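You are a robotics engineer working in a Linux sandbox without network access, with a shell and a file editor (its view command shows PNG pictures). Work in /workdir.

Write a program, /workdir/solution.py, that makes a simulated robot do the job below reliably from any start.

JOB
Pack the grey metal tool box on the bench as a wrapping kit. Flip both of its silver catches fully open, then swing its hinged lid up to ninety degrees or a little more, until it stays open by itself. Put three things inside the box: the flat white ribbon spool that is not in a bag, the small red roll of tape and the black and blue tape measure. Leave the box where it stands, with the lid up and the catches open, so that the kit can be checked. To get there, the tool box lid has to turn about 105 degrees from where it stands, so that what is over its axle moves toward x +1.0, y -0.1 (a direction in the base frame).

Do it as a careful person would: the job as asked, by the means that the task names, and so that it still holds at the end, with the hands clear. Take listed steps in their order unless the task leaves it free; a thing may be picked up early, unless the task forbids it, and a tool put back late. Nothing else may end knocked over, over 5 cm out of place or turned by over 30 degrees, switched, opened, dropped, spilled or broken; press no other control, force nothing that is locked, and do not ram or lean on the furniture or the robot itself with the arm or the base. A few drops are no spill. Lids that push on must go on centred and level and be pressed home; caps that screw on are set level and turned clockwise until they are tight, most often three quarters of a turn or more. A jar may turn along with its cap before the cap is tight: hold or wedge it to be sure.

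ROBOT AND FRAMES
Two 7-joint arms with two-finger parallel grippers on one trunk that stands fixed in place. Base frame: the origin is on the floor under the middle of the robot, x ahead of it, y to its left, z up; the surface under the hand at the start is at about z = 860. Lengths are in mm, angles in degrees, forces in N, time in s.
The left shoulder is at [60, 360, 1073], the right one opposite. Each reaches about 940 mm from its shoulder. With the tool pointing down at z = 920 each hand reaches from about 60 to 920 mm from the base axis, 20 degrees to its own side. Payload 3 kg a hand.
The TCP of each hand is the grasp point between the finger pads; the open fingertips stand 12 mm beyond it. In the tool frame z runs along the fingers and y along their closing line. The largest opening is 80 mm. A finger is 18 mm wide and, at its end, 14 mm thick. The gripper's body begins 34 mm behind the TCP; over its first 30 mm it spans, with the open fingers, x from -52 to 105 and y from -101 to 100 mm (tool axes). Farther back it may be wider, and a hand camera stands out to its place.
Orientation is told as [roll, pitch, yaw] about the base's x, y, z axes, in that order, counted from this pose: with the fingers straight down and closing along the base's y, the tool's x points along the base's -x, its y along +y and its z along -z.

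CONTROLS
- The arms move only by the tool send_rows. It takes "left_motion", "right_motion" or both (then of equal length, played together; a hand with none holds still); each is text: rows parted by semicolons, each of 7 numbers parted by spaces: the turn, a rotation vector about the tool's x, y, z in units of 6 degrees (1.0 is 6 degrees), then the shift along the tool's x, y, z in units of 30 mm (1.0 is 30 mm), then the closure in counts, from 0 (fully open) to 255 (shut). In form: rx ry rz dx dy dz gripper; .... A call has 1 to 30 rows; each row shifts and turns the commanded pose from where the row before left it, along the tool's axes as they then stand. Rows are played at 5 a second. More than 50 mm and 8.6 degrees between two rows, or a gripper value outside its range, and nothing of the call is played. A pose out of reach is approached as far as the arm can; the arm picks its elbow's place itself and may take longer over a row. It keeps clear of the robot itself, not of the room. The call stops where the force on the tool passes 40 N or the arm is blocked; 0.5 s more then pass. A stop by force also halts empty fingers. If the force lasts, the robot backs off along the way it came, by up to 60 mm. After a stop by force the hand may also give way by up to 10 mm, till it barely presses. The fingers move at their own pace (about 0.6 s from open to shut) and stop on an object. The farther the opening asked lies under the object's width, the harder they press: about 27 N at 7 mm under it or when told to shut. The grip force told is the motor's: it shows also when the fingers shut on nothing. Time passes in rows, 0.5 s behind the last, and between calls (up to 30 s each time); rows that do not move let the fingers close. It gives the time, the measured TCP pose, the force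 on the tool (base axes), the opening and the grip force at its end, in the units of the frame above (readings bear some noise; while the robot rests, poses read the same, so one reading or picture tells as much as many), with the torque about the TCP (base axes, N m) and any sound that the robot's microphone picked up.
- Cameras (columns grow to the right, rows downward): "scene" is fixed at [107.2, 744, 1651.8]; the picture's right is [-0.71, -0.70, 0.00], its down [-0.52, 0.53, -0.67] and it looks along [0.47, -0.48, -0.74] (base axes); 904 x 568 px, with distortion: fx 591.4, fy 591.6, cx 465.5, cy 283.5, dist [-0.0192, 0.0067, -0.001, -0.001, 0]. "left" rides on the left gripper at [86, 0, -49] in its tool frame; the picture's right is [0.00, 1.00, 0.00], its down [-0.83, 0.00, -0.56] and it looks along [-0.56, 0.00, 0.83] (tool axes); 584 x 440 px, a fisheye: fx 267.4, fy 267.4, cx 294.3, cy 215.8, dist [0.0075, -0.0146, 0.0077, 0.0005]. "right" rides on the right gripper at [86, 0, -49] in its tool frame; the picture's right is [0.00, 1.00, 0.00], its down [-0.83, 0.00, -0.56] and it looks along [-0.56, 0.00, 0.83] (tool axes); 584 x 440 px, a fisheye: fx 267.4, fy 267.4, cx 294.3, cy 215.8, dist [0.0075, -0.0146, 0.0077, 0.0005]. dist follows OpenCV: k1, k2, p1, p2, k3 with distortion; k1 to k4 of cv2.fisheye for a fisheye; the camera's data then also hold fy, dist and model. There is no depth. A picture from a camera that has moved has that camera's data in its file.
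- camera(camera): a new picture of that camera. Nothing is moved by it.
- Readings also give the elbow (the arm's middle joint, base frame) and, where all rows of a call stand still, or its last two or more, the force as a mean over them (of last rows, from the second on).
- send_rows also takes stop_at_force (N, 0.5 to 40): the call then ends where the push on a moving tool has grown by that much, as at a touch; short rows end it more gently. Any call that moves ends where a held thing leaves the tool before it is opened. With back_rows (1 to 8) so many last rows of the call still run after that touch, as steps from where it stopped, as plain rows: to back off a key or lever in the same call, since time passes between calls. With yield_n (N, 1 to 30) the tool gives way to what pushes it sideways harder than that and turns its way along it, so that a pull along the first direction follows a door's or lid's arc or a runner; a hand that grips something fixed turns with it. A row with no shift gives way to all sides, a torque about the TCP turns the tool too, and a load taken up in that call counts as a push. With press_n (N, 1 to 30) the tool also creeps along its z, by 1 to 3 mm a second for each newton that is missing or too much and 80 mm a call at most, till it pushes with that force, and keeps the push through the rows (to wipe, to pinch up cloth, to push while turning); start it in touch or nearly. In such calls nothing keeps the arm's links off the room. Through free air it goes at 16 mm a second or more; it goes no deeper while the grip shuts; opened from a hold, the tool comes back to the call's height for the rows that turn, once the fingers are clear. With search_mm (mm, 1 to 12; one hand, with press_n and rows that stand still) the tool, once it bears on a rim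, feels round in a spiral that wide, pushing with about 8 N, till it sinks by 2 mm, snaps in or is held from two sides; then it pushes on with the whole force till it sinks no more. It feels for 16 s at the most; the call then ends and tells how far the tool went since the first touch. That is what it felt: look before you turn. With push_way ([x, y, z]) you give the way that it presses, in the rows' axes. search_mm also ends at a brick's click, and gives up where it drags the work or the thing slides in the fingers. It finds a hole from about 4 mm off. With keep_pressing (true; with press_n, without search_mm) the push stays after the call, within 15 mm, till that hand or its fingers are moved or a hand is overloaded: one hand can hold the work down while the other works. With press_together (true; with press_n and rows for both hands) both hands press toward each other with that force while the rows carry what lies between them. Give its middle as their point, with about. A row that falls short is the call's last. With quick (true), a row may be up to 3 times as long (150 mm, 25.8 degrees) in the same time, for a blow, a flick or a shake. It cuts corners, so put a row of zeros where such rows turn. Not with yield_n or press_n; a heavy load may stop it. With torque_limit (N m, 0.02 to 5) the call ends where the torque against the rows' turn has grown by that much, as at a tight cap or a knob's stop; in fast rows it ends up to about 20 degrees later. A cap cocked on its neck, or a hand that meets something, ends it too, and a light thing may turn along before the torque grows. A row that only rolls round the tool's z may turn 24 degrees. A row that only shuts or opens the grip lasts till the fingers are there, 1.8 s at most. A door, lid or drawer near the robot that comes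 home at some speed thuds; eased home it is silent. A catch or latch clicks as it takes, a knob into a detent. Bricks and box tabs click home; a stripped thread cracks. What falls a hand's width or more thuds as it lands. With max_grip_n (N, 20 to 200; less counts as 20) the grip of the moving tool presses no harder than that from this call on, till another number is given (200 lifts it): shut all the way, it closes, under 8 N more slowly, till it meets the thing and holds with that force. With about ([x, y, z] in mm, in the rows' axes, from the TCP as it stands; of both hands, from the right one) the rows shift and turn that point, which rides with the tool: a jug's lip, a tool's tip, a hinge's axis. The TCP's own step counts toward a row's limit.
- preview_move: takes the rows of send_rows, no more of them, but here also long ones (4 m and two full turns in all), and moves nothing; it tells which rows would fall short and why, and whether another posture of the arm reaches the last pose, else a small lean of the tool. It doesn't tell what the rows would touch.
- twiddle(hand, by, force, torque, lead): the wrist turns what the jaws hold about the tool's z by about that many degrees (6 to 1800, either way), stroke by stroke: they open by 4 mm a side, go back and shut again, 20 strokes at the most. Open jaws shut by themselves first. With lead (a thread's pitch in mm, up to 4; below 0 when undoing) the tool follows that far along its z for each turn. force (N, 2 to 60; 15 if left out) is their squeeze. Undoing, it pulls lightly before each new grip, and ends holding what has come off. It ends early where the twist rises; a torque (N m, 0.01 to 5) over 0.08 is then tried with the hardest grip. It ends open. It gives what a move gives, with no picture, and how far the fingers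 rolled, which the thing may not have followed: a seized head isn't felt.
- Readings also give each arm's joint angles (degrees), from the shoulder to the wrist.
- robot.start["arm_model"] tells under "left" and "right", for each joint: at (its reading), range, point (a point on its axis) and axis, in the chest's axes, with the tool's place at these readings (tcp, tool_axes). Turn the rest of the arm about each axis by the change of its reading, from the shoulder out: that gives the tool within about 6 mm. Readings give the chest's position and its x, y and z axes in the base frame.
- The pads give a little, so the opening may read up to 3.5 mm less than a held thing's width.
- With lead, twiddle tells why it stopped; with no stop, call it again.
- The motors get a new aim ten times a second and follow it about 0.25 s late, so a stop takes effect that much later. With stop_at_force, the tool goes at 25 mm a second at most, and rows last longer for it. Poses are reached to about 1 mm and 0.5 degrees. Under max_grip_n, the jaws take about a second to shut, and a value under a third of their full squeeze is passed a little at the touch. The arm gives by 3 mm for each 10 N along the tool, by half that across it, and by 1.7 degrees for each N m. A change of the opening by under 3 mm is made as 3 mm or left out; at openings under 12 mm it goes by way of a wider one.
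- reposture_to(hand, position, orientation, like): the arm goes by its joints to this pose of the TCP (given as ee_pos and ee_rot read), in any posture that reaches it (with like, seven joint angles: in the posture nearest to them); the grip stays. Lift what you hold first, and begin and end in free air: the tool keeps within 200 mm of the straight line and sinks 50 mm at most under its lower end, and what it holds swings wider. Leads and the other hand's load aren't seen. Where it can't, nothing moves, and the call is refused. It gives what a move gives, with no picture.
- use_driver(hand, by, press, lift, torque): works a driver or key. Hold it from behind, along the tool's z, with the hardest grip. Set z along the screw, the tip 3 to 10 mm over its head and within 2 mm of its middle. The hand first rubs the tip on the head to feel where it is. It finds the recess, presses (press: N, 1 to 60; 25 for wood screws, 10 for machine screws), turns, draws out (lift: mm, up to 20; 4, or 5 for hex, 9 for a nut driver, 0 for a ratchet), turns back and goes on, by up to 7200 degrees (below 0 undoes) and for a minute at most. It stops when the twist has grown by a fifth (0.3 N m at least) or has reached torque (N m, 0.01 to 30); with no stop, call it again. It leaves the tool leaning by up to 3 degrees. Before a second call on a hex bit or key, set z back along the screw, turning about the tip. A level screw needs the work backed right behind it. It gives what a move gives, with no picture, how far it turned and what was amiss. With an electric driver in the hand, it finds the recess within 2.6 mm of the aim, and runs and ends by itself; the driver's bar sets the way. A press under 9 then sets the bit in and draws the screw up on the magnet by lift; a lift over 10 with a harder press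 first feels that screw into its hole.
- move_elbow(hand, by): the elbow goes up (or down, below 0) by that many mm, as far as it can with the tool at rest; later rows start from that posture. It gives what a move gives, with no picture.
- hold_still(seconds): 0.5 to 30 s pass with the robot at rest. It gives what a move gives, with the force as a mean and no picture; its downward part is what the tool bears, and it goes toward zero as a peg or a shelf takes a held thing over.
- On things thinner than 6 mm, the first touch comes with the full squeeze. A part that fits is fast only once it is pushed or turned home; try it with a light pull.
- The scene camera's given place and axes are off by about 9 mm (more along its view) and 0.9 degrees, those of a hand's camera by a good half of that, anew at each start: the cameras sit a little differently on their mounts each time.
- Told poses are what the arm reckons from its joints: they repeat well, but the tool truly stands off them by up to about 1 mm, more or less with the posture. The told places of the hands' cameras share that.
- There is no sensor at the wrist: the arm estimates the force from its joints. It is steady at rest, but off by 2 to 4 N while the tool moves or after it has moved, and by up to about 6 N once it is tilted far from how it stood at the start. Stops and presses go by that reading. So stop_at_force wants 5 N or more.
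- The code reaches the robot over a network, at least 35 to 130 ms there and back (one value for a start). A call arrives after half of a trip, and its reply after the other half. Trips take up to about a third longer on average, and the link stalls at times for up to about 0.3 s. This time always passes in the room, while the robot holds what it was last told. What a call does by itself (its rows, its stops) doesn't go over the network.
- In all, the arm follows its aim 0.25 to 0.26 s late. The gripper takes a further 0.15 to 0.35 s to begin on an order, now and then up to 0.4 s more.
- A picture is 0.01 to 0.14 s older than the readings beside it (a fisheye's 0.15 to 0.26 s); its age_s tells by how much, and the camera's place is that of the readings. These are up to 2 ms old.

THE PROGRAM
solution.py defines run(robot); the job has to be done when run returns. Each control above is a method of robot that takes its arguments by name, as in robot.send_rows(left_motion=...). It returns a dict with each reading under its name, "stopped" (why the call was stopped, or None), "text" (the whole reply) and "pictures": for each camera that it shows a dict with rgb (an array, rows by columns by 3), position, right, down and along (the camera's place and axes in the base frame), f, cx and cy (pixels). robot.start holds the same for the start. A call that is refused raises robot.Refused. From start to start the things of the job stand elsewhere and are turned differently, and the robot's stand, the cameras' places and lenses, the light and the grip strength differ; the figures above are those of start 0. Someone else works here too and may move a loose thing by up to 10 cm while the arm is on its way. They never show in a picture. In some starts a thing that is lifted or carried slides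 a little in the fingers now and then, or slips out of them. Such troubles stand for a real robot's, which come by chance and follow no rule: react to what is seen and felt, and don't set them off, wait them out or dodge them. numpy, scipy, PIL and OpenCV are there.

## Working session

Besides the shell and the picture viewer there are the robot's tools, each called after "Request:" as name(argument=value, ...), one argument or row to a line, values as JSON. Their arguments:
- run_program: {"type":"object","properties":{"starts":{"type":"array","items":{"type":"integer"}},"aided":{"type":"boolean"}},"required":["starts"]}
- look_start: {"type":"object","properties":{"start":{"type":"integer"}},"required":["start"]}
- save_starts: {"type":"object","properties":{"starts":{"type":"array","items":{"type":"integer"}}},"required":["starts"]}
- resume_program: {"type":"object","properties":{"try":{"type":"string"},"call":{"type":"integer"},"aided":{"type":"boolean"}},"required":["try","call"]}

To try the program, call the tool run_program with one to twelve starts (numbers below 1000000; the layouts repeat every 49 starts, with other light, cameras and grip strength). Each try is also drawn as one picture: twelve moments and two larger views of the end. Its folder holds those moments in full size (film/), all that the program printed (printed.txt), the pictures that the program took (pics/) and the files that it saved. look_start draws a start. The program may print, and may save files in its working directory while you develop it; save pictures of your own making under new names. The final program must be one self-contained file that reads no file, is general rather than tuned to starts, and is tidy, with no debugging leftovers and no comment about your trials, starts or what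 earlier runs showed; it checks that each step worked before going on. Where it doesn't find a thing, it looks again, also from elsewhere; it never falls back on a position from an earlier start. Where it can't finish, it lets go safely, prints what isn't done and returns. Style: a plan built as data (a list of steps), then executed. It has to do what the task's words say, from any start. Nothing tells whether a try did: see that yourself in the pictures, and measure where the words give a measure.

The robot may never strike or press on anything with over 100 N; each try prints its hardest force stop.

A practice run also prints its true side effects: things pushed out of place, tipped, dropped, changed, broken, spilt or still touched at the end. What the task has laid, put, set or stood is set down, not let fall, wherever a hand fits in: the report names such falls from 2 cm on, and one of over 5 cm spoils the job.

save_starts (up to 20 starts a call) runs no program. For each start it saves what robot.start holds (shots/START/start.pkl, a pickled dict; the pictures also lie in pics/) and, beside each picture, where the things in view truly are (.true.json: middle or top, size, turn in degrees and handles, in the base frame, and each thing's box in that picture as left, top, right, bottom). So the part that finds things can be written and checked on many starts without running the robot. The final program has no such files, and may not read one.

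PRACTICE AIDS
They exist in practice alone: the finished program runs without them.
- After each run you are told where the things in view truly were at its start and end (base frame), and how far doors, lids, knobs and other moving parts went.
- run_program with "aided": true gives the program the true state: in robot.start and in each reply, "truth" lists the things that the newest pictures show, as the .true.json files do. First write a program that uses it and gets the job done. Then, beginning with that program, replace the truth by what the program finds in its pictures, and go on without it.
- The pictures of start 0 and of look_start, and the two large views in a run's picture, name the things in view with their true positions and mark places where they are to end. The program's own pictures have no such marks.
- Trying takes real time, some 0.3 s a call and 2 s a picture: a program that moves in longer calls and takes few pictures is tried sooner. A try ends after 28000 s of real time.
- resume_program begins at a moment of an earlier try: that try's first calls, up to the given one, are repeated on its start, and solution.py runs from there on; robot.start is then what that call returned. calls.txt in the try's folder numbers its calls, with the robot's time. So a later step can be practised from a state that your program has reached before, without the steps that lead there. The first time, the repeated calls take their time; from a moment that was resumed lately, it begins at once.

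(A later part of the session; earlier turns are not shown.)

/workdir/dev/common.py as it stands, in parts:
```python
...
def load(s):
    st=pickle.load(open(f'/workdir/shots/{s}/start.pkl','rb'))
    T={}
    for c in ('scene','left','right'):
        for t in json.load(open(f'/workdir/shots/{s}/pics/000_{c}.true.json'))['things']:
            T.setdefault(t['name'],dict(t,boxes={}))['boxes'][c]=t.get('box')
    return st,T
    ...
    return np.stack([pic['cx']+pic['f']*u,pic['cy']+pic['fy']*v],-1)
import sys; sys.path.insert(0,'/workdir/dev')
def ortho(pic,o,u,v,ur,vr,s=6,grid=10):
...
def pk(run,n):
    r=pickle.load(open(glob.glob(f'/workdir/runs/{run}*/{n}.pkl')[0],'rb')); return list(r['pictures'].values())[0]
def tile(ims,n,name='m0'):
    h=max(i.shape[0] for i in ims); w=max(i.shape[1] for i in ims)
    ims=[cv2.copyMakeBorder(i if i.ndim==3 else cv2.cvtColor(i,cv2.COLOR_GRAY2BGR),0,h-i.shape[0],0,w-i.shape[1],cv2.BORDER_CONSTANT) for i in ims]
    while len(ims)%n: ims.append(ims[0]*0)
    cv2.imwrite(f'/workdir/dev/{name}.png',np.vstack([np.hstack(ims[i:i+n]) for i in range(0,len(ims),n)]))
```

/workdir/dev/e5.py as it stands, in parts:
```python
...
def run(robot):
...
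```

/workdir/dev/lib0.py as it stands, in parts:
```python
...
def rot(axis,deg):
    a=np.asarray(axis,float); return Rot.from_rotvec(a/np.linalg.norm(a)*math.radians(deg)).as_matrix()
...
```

```bash
mkdir -p /workdir/src; cd /workdir/src; cat > 00_head.py <<'E'
"""Pack the tool box: flip both catches, swing the lid up, set three things down inside.

Lengths are in mm, angles in degrees and forces in N. A pose is a 4 x 4 matrix.
The job is the list PLAN at the end of the file, which run() works through.
"""
import itertools
import math
from dataclasses import dataclass, field, replace

import cv2
import numpy as np
from scipy.optimize import least_squares
from scipy.spatial.transform import Rotation

BENCH = 860.0               # height of the bench top
CEILING = BENCH + 250.0     # hands travel above this, clear of what stands on the bench
SIDES = ("left", "right")


class Setback(Exception):
    """A step did not work out; it may be tried again."""


# ---------------------------------------------------------------- geometry

def frame(origin=(0, 0, 0), axes=np.eye(3)):
    pose = np.eye(4)
    pose[:3, :3], pose[:3, 3] = axes, origin
    return pose


def shift(x=0.0, y=0.0, z=0.0):
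    return frame((x, y, z))


def spin(axis, radians):
    """Rotation matrices about x, y or z for an array of angles."""
    k = "xyz".index(axis)
    i, j = (k + 1) % 3, (k + 2) % 3
    axes = np.zeros(np.shape(radians) + (3, 3))
    axes[..., k, k] = 1
    axes[..., i, i] = axes[..., j, j] = np.cos(radians)
    axes[..., j, i] = np.sin(radians)
    axes[..., i, j] = -axes[..., j, i]
    return axes


def turn(axis, degrees):
    return frame(axes=spin(axis, math.radians(degrees)))


def apply(pose, points):
    return np.asarray(points, float) @ pose[:3, :3].T + pose[:3, 3]


def inverse(pose):
    return frame(-pose[:3, :3].T @ pose[:3, 3], pose[:3, :3].T)


def unit(vectors):
    return vectors / np.maximum(np.linalg.norm(vectors, axis=-1, keepdims=True), 1e-9)


def gap(a, b):
    """Distance and angle between two poses."""
    cosine = (np.trace(a[:3, :3].T @ b[:3, :3]) - 1) / 2
    return np.linalg.norm(a[:3, 3] - b[:3, 3]), math.degrees(math.acos(np.clip(cosine, -1, 1)))


def subdivide(path, step, angle):
    """The poses that follow path[0], at most step and angle apart."""
    poses = []
    for a, b in zip(path, path[1:]):
        distance, swing = gap(a, b)
        count = max(1, math.ceil(max(distance / step, swing / angle)))
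        twist = Rotation.from_matrix(a[:3, :3].T @ b[:3, :3]).as_rotvec()
        for part in np.arange(1, count + 1) / count:
            poses.append(frame(a[:3, 3] + part * (b[:3, 3] - a[:3, 3]),
                               a[:3, :3] @ Rotation.from_rotvec(part * twist).as_matrix()))
    return poses


def circle(radius, z, count=24):
    angles = np.linspace(0, 2 * np.pi, count, endpoint=False)
    return np.stack([radius * np.cos(angles), radius * np.sin(angles), np.full(count, z)], -1)


def corners(low, high, rounding=0.0):
    """Points whose hull is a block with rounded edges."""
    signs = np.array(list(itertools.product((-1, 1), repeat=3)))
    tips = np.where(signs < 0, np.add(low, rounding), np.subtract(high, rounding))
    if not rounding:
        return tips
    ways = unit(np.array(list(itertools.product((0, 1, 2), repeat=3))[1:], float))
    ways = np.unique(ways.round(6), axis=0)
    return (tips[:, None] + rounding * signs[:, None] * ways).reshape(-1, 3)


@dataclass
class Solid:
    """A block to keep clear of."""
    pose: np.ndarray
    low: tuple
    high: tuple

    def distance(self, points):
        local = (points - self.pose[:3, 3]) @ self.pose[:3, :3]
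        beyond = np.maximum(np.subtract(self.low, local), local - self.high)
        outside = np.maximum(beyond, 0)
        return np.sqrt((outside * outside).sum(-1)) + np.minimum(beyond.max(-1), 0)


def clearance(points, solids, radii=0.0):
    """The least distance from a set of balls (last axis but one) to the solids."""
    least = np.full(points.shape[:-2], np.inf)
    for solid in solids:
        least = np.minimum(least, (solid.distance(points) - radii).min(-1))
    return least


DOWN = frame(axes=np.diag([-1.0, 1.0, -1.0]))     # the tool at roll, pitch and yaw zero


def tool(position, yaw=0.0, lean=0.0):
    """A tool pose; a positive lean raises the side that carries the camera."""
    return frame(position) @ turn("z", yaw) @ turn("y", lean) @ DOWN


E
cat > 10_arm.py <<'E'
# ---------------------------------------------------------------- the arms

UPPER_ARM, CRANK, FOREARM, WRIST, HAND = 316.0, 82.5, 384.0, 88.0, 207.0

# Balls (x, y, z, radius) that wrap the right arm, by link; the left arm is its mirror image.
LINK_BALLS = {
    0: [(0, 0, -250, 85), (0, 0, -170, 68), (0, 0, -80, 80), (0, -70, 0, 60), (0, 70, 0, 60)],
    1: [(0, 25, 70, 72), (0, 0, 150, 64)],
    2: [(-70, -10, -80, 62), (-40, -40, -40, 58), (0, -62, 0, 58)],
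    3: [(0, 62, 0, 58), (0, 0, 0, 58), (-40, 35, 45, 58), (-82, 0, 90, 62)],
    4: [(0, 0, -245, 57), (0, 10, -205, 56), (0, 30, -160, 53), (0, 50, -110, 50),
        (0, 68, -55, 48), (0, 82, 0, 47), (0, 45, 0, 47)],
    5: [(0, 0, 0, 48), (0, -12, 0, 46), (-44, -10, 0, 50), (-88, 0, -35, 48), (-88, 0, 25, 48)],
    6: [(0, 0, -135, 50), (0, -62, -125, 34), (0, -68, -68, 44), (0, 0, -68, 44), (0, 68, -68, 44),
        (0, -42, -10, 27), (0, 0, -8, 24), (0, 42, -10, 27),
        (94, 0, -64, 24), (52, 0, -85, 20), (-38, 0, -64, 27)],
}
BALL_LINK = np.concatenate([[link] * len(balls) for link, balls in LINK_BALLS.items()])
BALL_RADIUS = np.concatenate([[ball[3] for ball in balls] for balls in LINK_BALLS.values()])
NEAR_BALLS = BALL_LINK <= 1
LIMB_BALLS = (BALL_LINK >= 2) & (BALL_LINK <= 5)
FAR_BALLS = BALL_LINK >= 5
HAND_BALLS = BALL_LINK == 6


def hand_points(opening):
    """Points on the edges of the fingers, the gripper's body and its camera (tool frame)."""
    edges = []
    for sx, sy in itertools.product((-1, 1), repeat=2):
        pad = opening / 2
        edges += [((9, pad, 12), (10, pad, -34)), ((9, pad + 14, 12), (11, pad + 24, -34)),
                  ((20, 101, -35), (22, 101, -100)), ((31, 80, -37), (31, 80, -100)),
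                  ((31, 0, -37), (31, 80, -37)), ((28, 88, -105), (28, 88, -145))]
        edges[-6:] = [np.multiply(edge, (sx, sy, 1)) for edge in edges[-6:]]
    for y in (-1, 1):
        edges += [((-53, 18 * y, -45), (-53, 18 * y, -82)), ((99, 13 * y, -47), (112, 13 * y, -66)),
                  ((76, 13 * y, -62), (99, 13 * y, -47)), ((30, 6 * y, -90), (76, 6 * y, -70))]
    edges += [((x, y, -105), (x, y, -175)) for x, y, _ in circle(44, 0, 12)]
    return np.vstack([np.linspace(a, b, 1 + math.ceil(math.dist(a, b) / 12)) for a, b in edges])


class Arm:
    """The kinematics and the shape of one arm. Joint angles come in arrays of any shape."""

    def __init__(self, side, start):
        model = start["arm_model"][side]
        self.side = side
        self.shoulder = np.add(model["point"][1], start["chest position"])
        self.low, self.high = np.array(model["range"], float).T
        self.mirror = 1 if side == "right" else -1
        self.signs = np.array([self.mirror, 1] * 3 + [self.mirror])

    def links(self, joints):
        """Origin and axes of each link; the last link is the tool."""
        angles = np.radians(joints) * self.signs
        axes = list(itertools.accumulate(
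            (spin(axis, angles[..., k]) for k, axis in enumerate("zyzyzyz")), np.matmul))
        elbow = self.shoulder + axes[2] @ (CRANK, 0, UPPER_ARM)
        wrist = elbow + axes[3] @ (-CRANK, 0, FOREARM)
        tcp = wrist + axes[5] @ (-WRIST, 0, HAND)
        shoulder = np.broadcast_to(self.shoulder, elbow.shape)
        return list(zip([shoulder, shoulder, elbow, elbow, wrist, wrist, tcp], axes))

    def pose(self, joints):
        return frame(*self.links(joints)[-1])

    def balls(self, joints):
        return np.concatenate([
            origin[..., None, :]
            + (np.array(LINK_BALLS[k])[:, :3] * (1, self.mirror, 1)) @ np.swapaxes(axes, -1, -2)
            for k, (origin, axes) in enumerate(self.links(joints))], -2)

    def slack(self, joints):
        """Degrees left to the nearest joint limit or to the stretched elbow."""
        to_limits = np.minimum(joints - self.low, self.high - joints).min(-1)
        return np.minimum(to_limits, (joints[..., 3] - 31) * 0.75)

    def swivel(self, joints):
        """How far the elbow is swung from its highest place."""
        links = self.links(joints)
        line = unit(links[4][0] - self.shoulder)
        hinge = links[3][1][..., 1]
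        return np.degrees(np.arccos(np.clip(
            (hinge * unit(np.cross((0, 0, 1.0), line))).sum(-1), -1, 1)))

    def postures(self, pose, spacing=3.0):
        """The joint angles that reach a pose, over the range of the last joint."""
        q7 = np.radians(np.arange(self.low[6], self.high[6], spacing)) * self.mirror
        link6 = pose[:3, :3] @ spin("z", -q7)
        line = pose[:3, 3] - link6 @ (-WRIST, 0, HAND) - self.shoulder
        a, b = math.hypot(UPPER_ARM, CRANK), math.hypot(FOREARM, CRANK)
        bend_a, bend_b = math.atan2(CRANK, UPPER_ARM), math.atan2(CRANK, FOREARM)
        local = np.einsum("nij,ni->nj", link6, line)
        with np.errstate(invalid="ignore"):
            q4 = bend_a + bend_b + np.arccos(((line * line).sum(-1) - a * a - b * b) / (2 * a * b))
            across, along = a * np.sin(bend_a - q4) - CRANK, a * np.cos(bend_a - q4) + FOREARM
            roll = np.arcsin(-local[:, 1] / across)
        found = []
        for q5 in (roll, np.copysign(np.pi, roll) - roll):
            q6 = np.arctan2(across * np.cos(q5), along) - np.arctan2(local[:, 0], local[:, 2])
            q6 = (q6 + np.pi / 2) % (2 * np.pi) - np.pi / 2
            upper = link6 @ spin("y", -q6) @ spin("z", -q5) @ spin("y", -q4)
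            sign = np.where(upper[:, 0, 2] >= upper[:, 2, 0], 1.0, -1.0)
            q1 = np.arctan2(sign * upper[:, 1, 2], sign * upper[:, 0, 2])
            q2 = sign * np.arccos(np.clip(upper[:, 2, 2], -1, 1))
            q3 = np.arctan2(sign * upper[:, 2, 1], -sign * upper[:, 2, 0])
            found.append(np.degrees(np.stack([q1, q2, q3, q4, q5, q6, q7], -1)) * self.signs)
        found = np.vstack(found)
        found = found[np.isfinite(found).all(-1)]
        return found[(self.slack(found) > 3) & (self.swivel(found) < 85)]

    def follow(self, joints, poses):
        """Track poses with the least joint motion, as the controller does.

        Returns the joint angles at each pose, and the worst miss of each starting posture.
        """
        course, miss = [], np.zeros(len(joints))
        for pose in poses:
            for _ in range(2):
                links = self.links(joints)
                tcp, axes = links[-1]
                error = np.hstack([(pose[:3, 3] - tcp) / 1000,
                                   np.cross(axes, pose[:3, :3], axisa=1, axisb=0).sum(1) / 2])
                hinges = np.stack([r[..., 2 - k % 2] for k, (_, r) in enumerate(links)], 1)
                levers = np.stack([tcp - origin for origin, _ in links], 1) / 1000
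                effect = np.concatenate([np.cross(hinges, levers), hinges], -1)
                normal = np.swapaxes(effect, 1, 2) @ effect + 1e-5 * np.eye(6)
                change = (effect @ np.linalg.solve(normal, error[..., None]))[..., 0]
                joints = joints + np.degrees(change) * self.signs
            miss = np.maximum(miss, 1000 * np.linalg.norm(error[:, :3], axis=-1))
            course.append(joints)
        return np.array(course), miss


def ball_gap(a, radii_a, b, radii_b):
    """The least distance between two sets of balls."""
    square = ((a * a).sum(-1)[..., :, None] + (b * b).sum(-1)[..., None, :]
              - 2 * a @ np.swapaxes(b, -1, -2))
    return (np.sqrt(np.maximum(square, 0)) - radii_a[:, None] - radii_b).min((-1, -2))


E
python3 - <<'E'
import pickle,sys,time
sys.path.insert(0,'/workdir/dev')
from common import load
exec(open('00_head.py').read()+open('10_arm.py').read())
st,T=load(0)
A=Arm('right',st); q=np.array([[-76.2,32.4,101.1,90.1,-13.8,104.5,66.7]]); P=A.pose(q[0])
c,m=A.follow(q,subdivide([P,shift(-100,100,0)@P],25,6)); print(c[-1].round(1),m,'obs [-89.8, 36.6, 124.7, 109.0, -9.9, 97.0, 81.2]')
q=np.array([[-89.2, -18.1, 62.6, 99.7, 15.9, 89.0, 12.1]]); P=A.pose(q[0])
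c,m=A.follow(q,subdivide([P,shift(-100,100,0)@P],25,6)); print(c[-1].round(1),m,'obs [-71.0, -44.4, 42.5, 118.4, 28.5, 96.4, 5.8]')
q=np.array([[-61.8, 37.9, 98.2, 81.8, -27.3, 118.3, 33.5]]); P=A.pose(q[0])
c,m=A.follow(q,subdivide([P,shift(0,0,-180)@P],25,6)); print(c[-1].round(1),m,'obs [-68.3, 45.9, 93.6, 107.6, -34.7, 96.5, 36.5]')
A=Arm('left',st); q=np.array([[-19.5, 41.5, 84.6, 64.8, -30.7, 114.5, 53.9]]); P=A.pose(q[0])
t=time.time();c,m=A.follow(q,subdivide([P,shift(0,0,-180)@P],25,6)); print(c[-1].round(1),m,'obs [-31.9, 48.2, 84.2, 94.6, -35.7, 90.8, 57.1]',time.time()-t)
Q=A.postures(P); print(len(Q),max(gap(A.pose(x),P)[0] for x in Q),A.swivel(Q).round(),A.swivel(q))
E
```

```text
[[-90.7  35.5 124.9 108.8  -9.   96.9  80.2]] [7.8477426] obs [-89.8, 36.6, 124.7, 109.0, -9.9, 97.0, 81.2]
[[-71.9 -44.6  43.3 118.   28.9  96.8   5.8]] [11.17459523] obs [-71.0, -44.4, 42.5, 118.4, 28.5, 96.4, 5.8]
[[-68.8  46.8  94.4 108.  -35.4  96.6  37.2]] [2.46293569] obs [-68.3, 45.9, 93.6, 107.6, -34.7, 96.5, 36.5]
[[-32.2  48.8  84.8  94.7 -36.4  91.   57.4]] [3.15407604] obs [-31.9, 48.2, 84.2, 94.6, -35.7, 90.8, 57.1] 0.0019497871398925781
21 7.249277221878832e-13 [75. 63. 52. 43. 35. 27. 20. 13.  6.  1.  7. 14. 21. 27. 34. 41. 49. 57.
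 65. 74. 84.] [53.65484299]
```

```bash
cd /workdir/dev; python3 - <<'E'
from common import *; from lib0 import *
st,T=load(0); X,Y,Z=np.eye(3)
m=np.array(T['tape measure']['centre']); r=np.array(T['insulating tape']['centre'])
g=lambda im: np.clip(255*(im/255)**.7,0,255).astype(np.uint8)
ims=[g(ortho(pk('004','m1'),m+[0,0,10],X,Y,(-60,60),(-60,60),3.5)),g(ortho(pk('004','m1'),m-[16,0,0],-Y,Z,(-60,60),(-60,60),3.5)),g(ortho(pk('004','m0'),m+[0,0,10],X,Y,(-60,60),(-60,60),3.5)),g(ortho(pk('004','r1'),r+[0,0,10],X,Y,(-60,60),(-60,60),3.5))]
for s in (19,13,42,16):
    st,T=load(s); t=T['tape measure']; m=np.array(t['centre']); B=rot([0,0,1],t['yaw'])
    ims.append(g(ortho(st['pictures']['scene'],m,B[:,0],Z,(-60,60),(-60,60),3.5)))
tile(ims,4)
E
```

```text
(no output)
```

View /workdir/dev/m0.png

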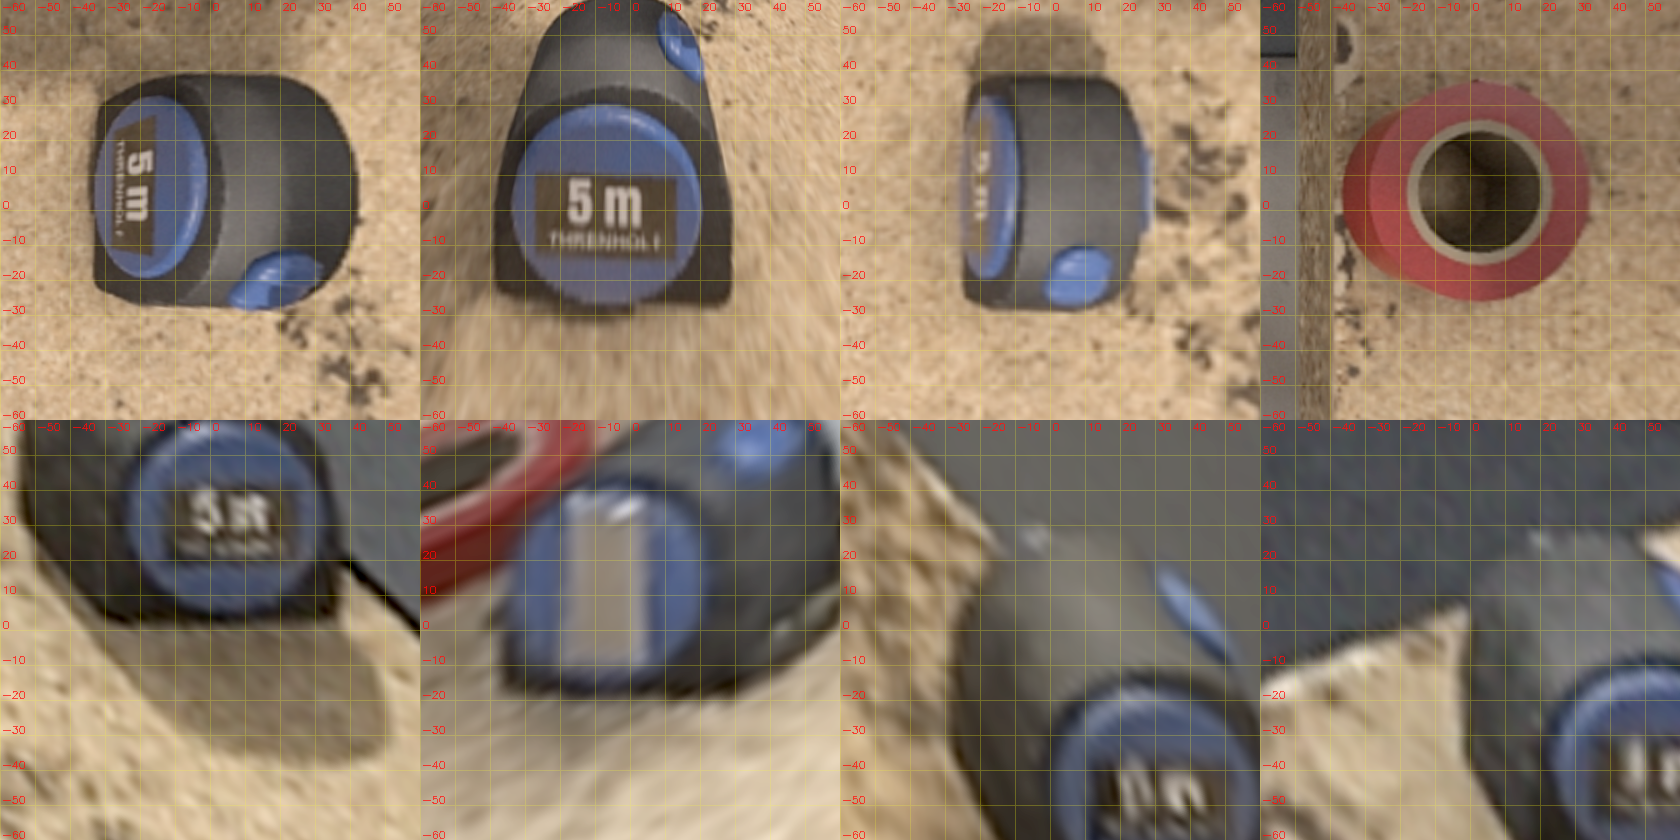

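```bash
cd /workdir && ls -la . src dev runs && cat src/00_head.py && cat src/10_arm.py
```

```text
.:
total 40
drwxr-xr-x  8 agent agent 4096 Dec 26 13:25 .
drwxr-xr-x 22 root  root  4096 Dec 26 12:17 ..
drwxr-xr-x  2 agent agent 4096 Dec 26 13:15 dev
drwxr-xr-x  2 agent agent 4096 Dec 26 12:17 pics
drwxr-xr-x  7 agent agent 4096 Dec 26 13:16 runs
drwxr-xr-x 62 agent agent 4096 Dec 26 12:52 shots
-rw-r--r--  1 agent agent 7372 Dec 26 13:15 solution.py
drwxr-xr-x  2 agent agent 4096 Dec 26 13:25 src
drwxr-xr-x  3 agent agent 4096 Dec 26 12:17 start0

dev:
total 3572
drwxr-xr-x 2 agent agent    4096 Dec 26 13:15 .
drwxr-xr-x 8 agent agent    4096 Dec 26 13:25 ..
-rw-r--r-- 1 agent agent    2229 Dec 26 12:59 common.py
-rw-r--r-- 1 agent agent    1515 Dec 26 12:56 e1.py
-rw-r--r-- 1 agent agent    2027 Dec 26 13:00 e2.py
-rw-r--r-- 1 agent agent     807 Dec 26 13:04 e3.py
-rw-r--r-- 1 agent agent    1974 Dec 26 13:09 e4.py
-rw-r--r-- 1 agent agent    1782 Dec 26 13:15 e5.py
-rw-r--r-- 1 agent agent    1443 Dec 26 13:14 feas.py
-rw-r--r-- 1 agent agent    2629 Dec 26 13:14 feas2.py
-rw-r--r-- 1 agent agent    2987 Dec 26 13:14 kin0.py
-rw-r--r-- 1 agent agent    2603 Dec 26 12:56 lib0.py
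-rw-r--r-- 1 agent agent 1820785 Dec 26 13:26 m0.png
-rw-r--r-- 1 agent agent 1784582 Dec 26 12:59 m1.png

runs:
total 28
drwxr-xr-x 7 agent agent 4096 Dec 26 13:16 .
drwxr-xr-x 8 agent agent 4096 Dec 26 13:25 ..
drwxr-xr-x 4 agent agent 4096 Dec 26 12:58 004_start0
drwxr-xr-x 4 agent agent 4096 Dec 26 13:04 005_start0
drwxr-xr-x 4 agent agent 4096 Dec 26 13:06 006_start2
drwxr-xr-x 4 agent agent 4096 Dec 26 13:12 007_start0
drwxr-xr-x 4 agent agent 4096 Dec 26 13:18 008_start0

src:
total 24
drwxr-xr-x 2 agent agent 4096 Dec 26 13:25 .
drwxr-xr-x 8 agent agent 4096 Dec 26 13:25 ..
-rw-r--r-- 1 agent agent 4184 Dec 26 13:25 00_head.py
-rw-r--r-- 1 agent agent 7462 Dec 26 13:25 10_arm.py
"""Pack the tool box: flip both catches, swing the lid up, set three things down inside.

Lengths are in mm, angles in degrees and forces in N. A pose is a 4 x 4 matrix.
The job is the list PLAN at the end of the file, which run() works through.
"""
import itertools
import math
from dataclasses import dataclass, field, replace

import cv2
import numpy as np
from scipy.optimize import least_squares
from scipy.spatial.transform import Rotation

BENCH = 860.0               # height of the bench top
CEILING = BENCH + 250.0     # hands travel above this, clear of what stands on the bench
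SIDES = ("left", "right")


class Setback(Exception):
    """A step did not work out; it may be tried again."""


# ---------------------------------------------------------------- geometry

def frame(origin=(0, 0, 0), axes=np.eye(3)):
    pose = np.eye(4)
    pose[:3, :3], pose[:3, 3] = axes, origin
    return pose


def shift(x=0.0, y=0.0, z=0.0):
    return frame((x, y, z))


def spin(axis, radians):
    """Rotation matrices about x, y or z for an array of angles."""
    k = "xyz".index(axis)
    i, j = (k + 1) % 3, (k + 2) % 3
    axes = np.zeros(np.shape(radians) + (3, 3))
    axes[..., k, k] = 1
    axes[..., i, i] = axes[..., j, j] = np.cos(radians)
    axes[..., j, i] = np.sin(radians)
    axes[..., i, j] = -axes[..., j, i]
    return axes


def turn(axis, degrees):
    return frame(axes=spin(axis, math.radians(degrees)))


def apply(pose, points):
    return np.asarray(points, float) @ pose[:3, :3].T + pose[:3, 3]


def inverse(pose):
    return frame(-pose[:3, :3].T @ pose[:3, 3], pose[:3, :3].T)


def unit(vectors):
    return vectors / np.maximum(np.linalg.norm(vectors, axis=-1, keepdims=True), 1e-9)


def gap(a, b):
    """Distance and angle between two poses."""
    cosine = (np.trace(a[:3, :3].T @ b[:3, :3]) - 1) / 2
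    return np.linalg.norm(a[:3, 3] - b[:3, 3]), math.degrees(math.acos(np.clip(cosine, -1, 1)))


def subdivide(path, step, angle):
    """The poses that follow path[0], at most step and angle apart."""
    poses = []
    for a, b in zip(path, path[1:]):
        distance, swing = gap(a, b)
        count = max(1, math.ceil(max(distance / step, swing / angle)))
        twist = Rotation.from_matrix(a[:3, :3].T @ b[:3, :3]).as_rotvec()
        for part in np.arange(1, count + 1) / count:
            poses.append(frame(a[:3, 3] + part * (b[:3, 3] - a[:3, 3]),
                               a[:3, :3] @ Rotation.from_rotvec(part * twist).as_matrix()))
    return poses


def circle(radius, z, count=24):
    angles = np.linspace(0, 2 * np.pi, count, endpoint=False)
    return np.stack([radius * np.cos(angles), radius * np.sin(angles), np.full(count, z)], -1)


def corners(low, high, rounding=0.0):
    """Points whose hull is a block with rounded edges."""
    signs = np.array(list(itertools.product((-1, 1), repeat=3)))
    tips = np.where(signs < 0, np.add(low, rounding), np.subtract(high, rounding))
    if not rounding:
        return tips
    ways = unit(np.array(list(itertools.product((0, 1, 2), repeat=3))[1:], float))
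    ways = np.unique(ways.round(6), axis=0)
    return (tips[:, None] + rounding * signs[:, None] * ways).reshape(-1, 3)


@dataclass
class Solid:
    """A block to keep clear of."""
    pose: np.ndarray
    low: tuple
    high: tuple

    def distance(self, points):
        local = (points - self.pose[:3, 3]) @ self.pose[:3, :3]
        beyond = np.maximum(np.subtract(self.low, local), local - self.high)
        outside = np.maximum(beyond, 0)
        return np.sqrt((outside * outside).sum(-1)) + np.minimum(beyond.max(-1), 0)


def clearance(points, solids, radii=0.0):
    """The least distance from a set of balls (last axis but one) to the solids."""
    least = np.full(points.shape[:-2], np.inf)
    for solid in solids:
        least = np.minimum(least, (solid.distance(points) - radii).min(-1))
    return least


DOWN = frame(axes=np.diag([-1.0, 1.0, -1.0]))     # the tool at roll, pitch and yaw zero


def tool(position, yaw=0.0, lean=0.0):
    """A tool pose; a positive lean raises the side that carries the camera."""
    return frame(position) @ turn("z", yaw) @ turn("y", lean) @ DOWN


# ---------------------------------------------------------------- the arms

UPPER_ARM, CRANK, FOREARM, WRIST, HAND = 316.0, 82.5, 384.0, 88.0, 207.0

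# Balls (x, y, z, radius) that wrap the right arm, by link; the left arm is its mirror image.
LINK_BALLS = {
    0: [(0, 0, -250, 85), (0, 0, -170, 68), (0, 0, -80, 80), (0, -70, 0, 60), (0, 70, 0, 60)],
    1: [(0, 25, 70, 72), (0, 0, 150, 64)],
    2: [(-70, -10, -80, 62), (-40, -40, -40, 58), (0, -62, 0, 58)],
    3: [(0, 62, 0, 58), (0, 0, 0, 58), (-40, 35, 45, 58), (-82, 0, 90, 62)],
    4: [(0, 0, -245, 57), (0, 10, -205, 56), (0, 30, -160, 53), (0, 50, -110, 50),
        (0, 68, -55, 48), (0, 82, 0, 47), (0, 45, 0, 47)],
    5: [(0, 0, 0, 48), (0, -12, 0, 46), (-44, -10, 0, 50), (-88, 0, -35, 48), (-88, 0, 25, 48)],
    6: [(0, 0, -135, 50), (0, -62, -125, 34), (0, -68, -68, 44), (0, 0, -68, 44), (0, 68, -68, 44),
        (0, -42, -10, 27), (0, 0, -8, 24), (0, 42, -10, 27),
        (94, 0, -64, 24), (52, 0, -85, 20), (-38, 0, -64, 27)],
}
BALL_LINK = np.concatenate([[link] * len(balls) for link, balls in LINK_BALLS.items()])
BALL_RADIUS = np.concatenate([[ball[3] for ball in balls] for balls in LINK_BALLS.values()])
NEAR_BALLS = BALL_LINK <= 1
LIMB_BALLS = (BALL_LINK >= 2) & (BALL_LINK <= 5)
FAR_BALLS = BALL_LINK >= 5
HAND_BALLS = BALL_LINK == 6


def hand_points(opening):
    """Points on the edges of the fingers, the gripper's body and its camera (tool frame)."""
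    edges = []
    for sx, sy in itertools.product((-1, 1), repeat=2):
        pad = opening / 2
        edges += [((9, pad, 12), (10, pad, -34)), ((9, pad + 14, 12), (11, pad + 24, -34)),
                  ((20, 101, -35), (22, 101, -100)), ((31, 80, -37), (31, 80, -100)),
                  ((31, 0, -37), (31, 80, -37)), ((28, 88, -105), (28, 88, -145))]
        edges[-6:] = [np.multiply(edge, (sx, sy, 1)) for edge in edges[-6:]]
    for y in (-1, 1):
        edges += [((-53, 18 * y, -45), (-53, 18 * y, -82)), ((99, 13 * y, -47), (112, 13 * y, -66)),
                  ((76, 13 * y, -62), (99, 13 * y, -47)), ((30, 6 * y, -90), (76, 6 * y, -70))]
    edges += [((x, y, -105), (x, y, -175)) for x, y, _ in circle(44, 0, 12)]
    return np.vstack([np.linspace(a, b, 1 + math.ceil(math.dist(a, b) / 12)) for a, b in edges])


class Arm:
    """The kinematics and the shape of one arm. Joint angles come in arrays of any shape."""

    def __init__(self, side, start):
        model = start["arm_model"][side]
        self.side = side
        self.shoulder = np.add(model["point"][1], start["chest position"])
        self.low, self.high = np.array(model["range"], float).T
        self.mirror = 1 if side == "right" else -1
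        self.signs = np.array([self.mirror, 1] * 3 + [self.mirror])

    def links(self, joints):
        """Origin and axes of each link; the last link is the tool."""
        angles = np.radians(joints) * self.signs
        axes = list(itertools.accumulate(
            (spin(axis, angles[..., k]) for k, axis in enumerate("zyzyzyz")), np.matmul))
        elbow = self.shoulder + axes[2] @ (CRANK, 0, UPPER_ARM)
        wrist = elbow + axes[3] @ (-CRANK, 0, FOREARM)
        tcp = wrist + axes[5] @ (-WRIST, 0, HAND)
        shoulder = np.broadcast_to(self.shoulder, elbow.shape)
        return list(zip([shoulder, shoulder, elbow, elbow, wrist, wrist, tcp], axes))

    def pose(self, joints):
        return frame(*self.links(joints)[-1])

    def balls(self, joints):
        return np.concatenate([
            origin[..., None, :]
            + (np.array(LINK_BALLS[k])[:, :3] * (1, self.mirror, 1)) @ np.swapaxes(axes, -1, -2)
            for k, (origin, axes) in enumerate(self.links(joints))], -2)

    def slack(self, joints):
        """Degrees left to the nearest joint limit or to the stretched elbow."""
        to_limits = np.minimum(joints - self.low, self.high - joints).min(-1)
        return np.minimum(to_limits, (joints[..., 3] - 31) * 0.75)

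    def swivel(self, joints):
        """How far the elbow is swung from its highest place."""
        links = self.links(joints)
        line = unit(links[4][0] - self.shoulder)
        hinge = links[3][1][..., 1]
        return np.degrees(np.arccos(np.clip(
            (hinge * unit(np.cross((0, 0, 1.0), line))).sum(-1), -1, 1)))

    def postures(self, pose, spacing=3.0):
        """The joint angles that reach a pose, over the range of the last joint."""
        q7 = np.radians(np.arange(self.low[6], self.high[6], spacing)) * self.mirror
        link6 = pose[:3, :3] @ spin("z", -q7)
        line = pose[:3, 3] - link6 @ (-WRIST, 0, HAND) - self.shoulder
        a, b = math.hypot(UPPER_ARM, CRANK), math.hypot(FOREARM, CRANK)
        bend_a, bend_b = math.atan2(CRANK, UPPER_ARM), math.atan2(CRANK, FOREARM)
        local = np.einsum("nij,ni->nj", link6, line)
        with np.errstate(invalid="ignore"):
            q4 = bend_a + bend_b + np.arccos(((line * line).sum(-1) - a * a - b * b) / (2 * a * b))
            across, along = a * np.sin(bend_a - q4) - CRANK, a * np.cos(bend_a - q4) + FOREARM
            roll = np.arcsin(-local[:, 1] / across)
        found = []
        for q5 in (roll, np.copysign(np.pi, roll) - roll):
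            q6 = np.arctan2(across * np.cos(q5), along) - np.arctan2(local[:, 0], local[:, 2])
            q6 = (q6 + np.pi / 2) % (2 * np.pi) - np.pi / 2
            upper = link6 @ spin("y", -q6) @ spin("z", -q5) @ spin("y", -q4)
            sign = np.where(upper[:, 0, 2] >= upper[:, 2, 0], 1.0, -1.0)
            q1 = np.arctan2(sign * upper[:, 1, 2], sign * upper[:, 0, 2])
            q2 = sign * np.arccos(np.clip(upper[:, 2, 2], -1, 1))
            q3 = np.arctan2(sign * upper[:, 2, 1], -sign * upper[:, 2, 0])
            found.append(np.degrees(np.stack([q1, q2, q3, q4, q5, q6, q7], -1)) * self.signs)
        found = np.vstack(found)
        found = found[np.isfinite(found).all(-1)]
        return found[(self.slack(found) > 3) & (self.swivel(found) < 85)]

    def follow(self, joints, poses):
        """Track poses with the least joint motion, as the controller does.

        Returns the joint angles at each pose, and the worst miss of each starting posture.
        """
        course, miss = [], np.zeros(len(joints))
        for pose in poses:
            for _ in range(2):
                links = self.links(joints)
                tcp, axes = links[-1]
                error = np.hstack([(pose[:3, 3] - tcp) / 1000,
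                                   np.cross(axes, pose[:3, :3], axisa=1, axisb=0).sum(1) / 2])
                hinges = np.stack([r[..., 2 - k % 2] for k, (_, r) in enumerate(links)], 1)
                levers = np.stack([tcp - origin for origin, _ in links], 1) / 1000
                effect = np.concatenate([np.cross(hinges, levers), hinges], -1)
                normal = np.swapaxes(effect, 1, 2) @ effect + 1e-5 * np.eye(6)
                change = (effect @ np.linalg.solve(normal, error[..., None]))[..., 0]
                joints = joints + np.degrees(change) * self.signs
            miss = np.maximum(miss, 1000 * np.linalg.norm(error[:, :3], axis=-1))
            course.append(joints)
        return np.array(course), miss


def ball_gap(a, radii_a, b, radii_b):
    """The least distance between two sets of balls."""
    square = ((a * a).sum(-1)[..., :, None] + (b * b).sum(-1)[..., None, :]
              - 2 * a @ np.swapaxes(b, -1, -2))
    return (np.sqrt(np.maximum(square, 0)) - radii_a[:, None] - radii_b).min((-1, -2))
```

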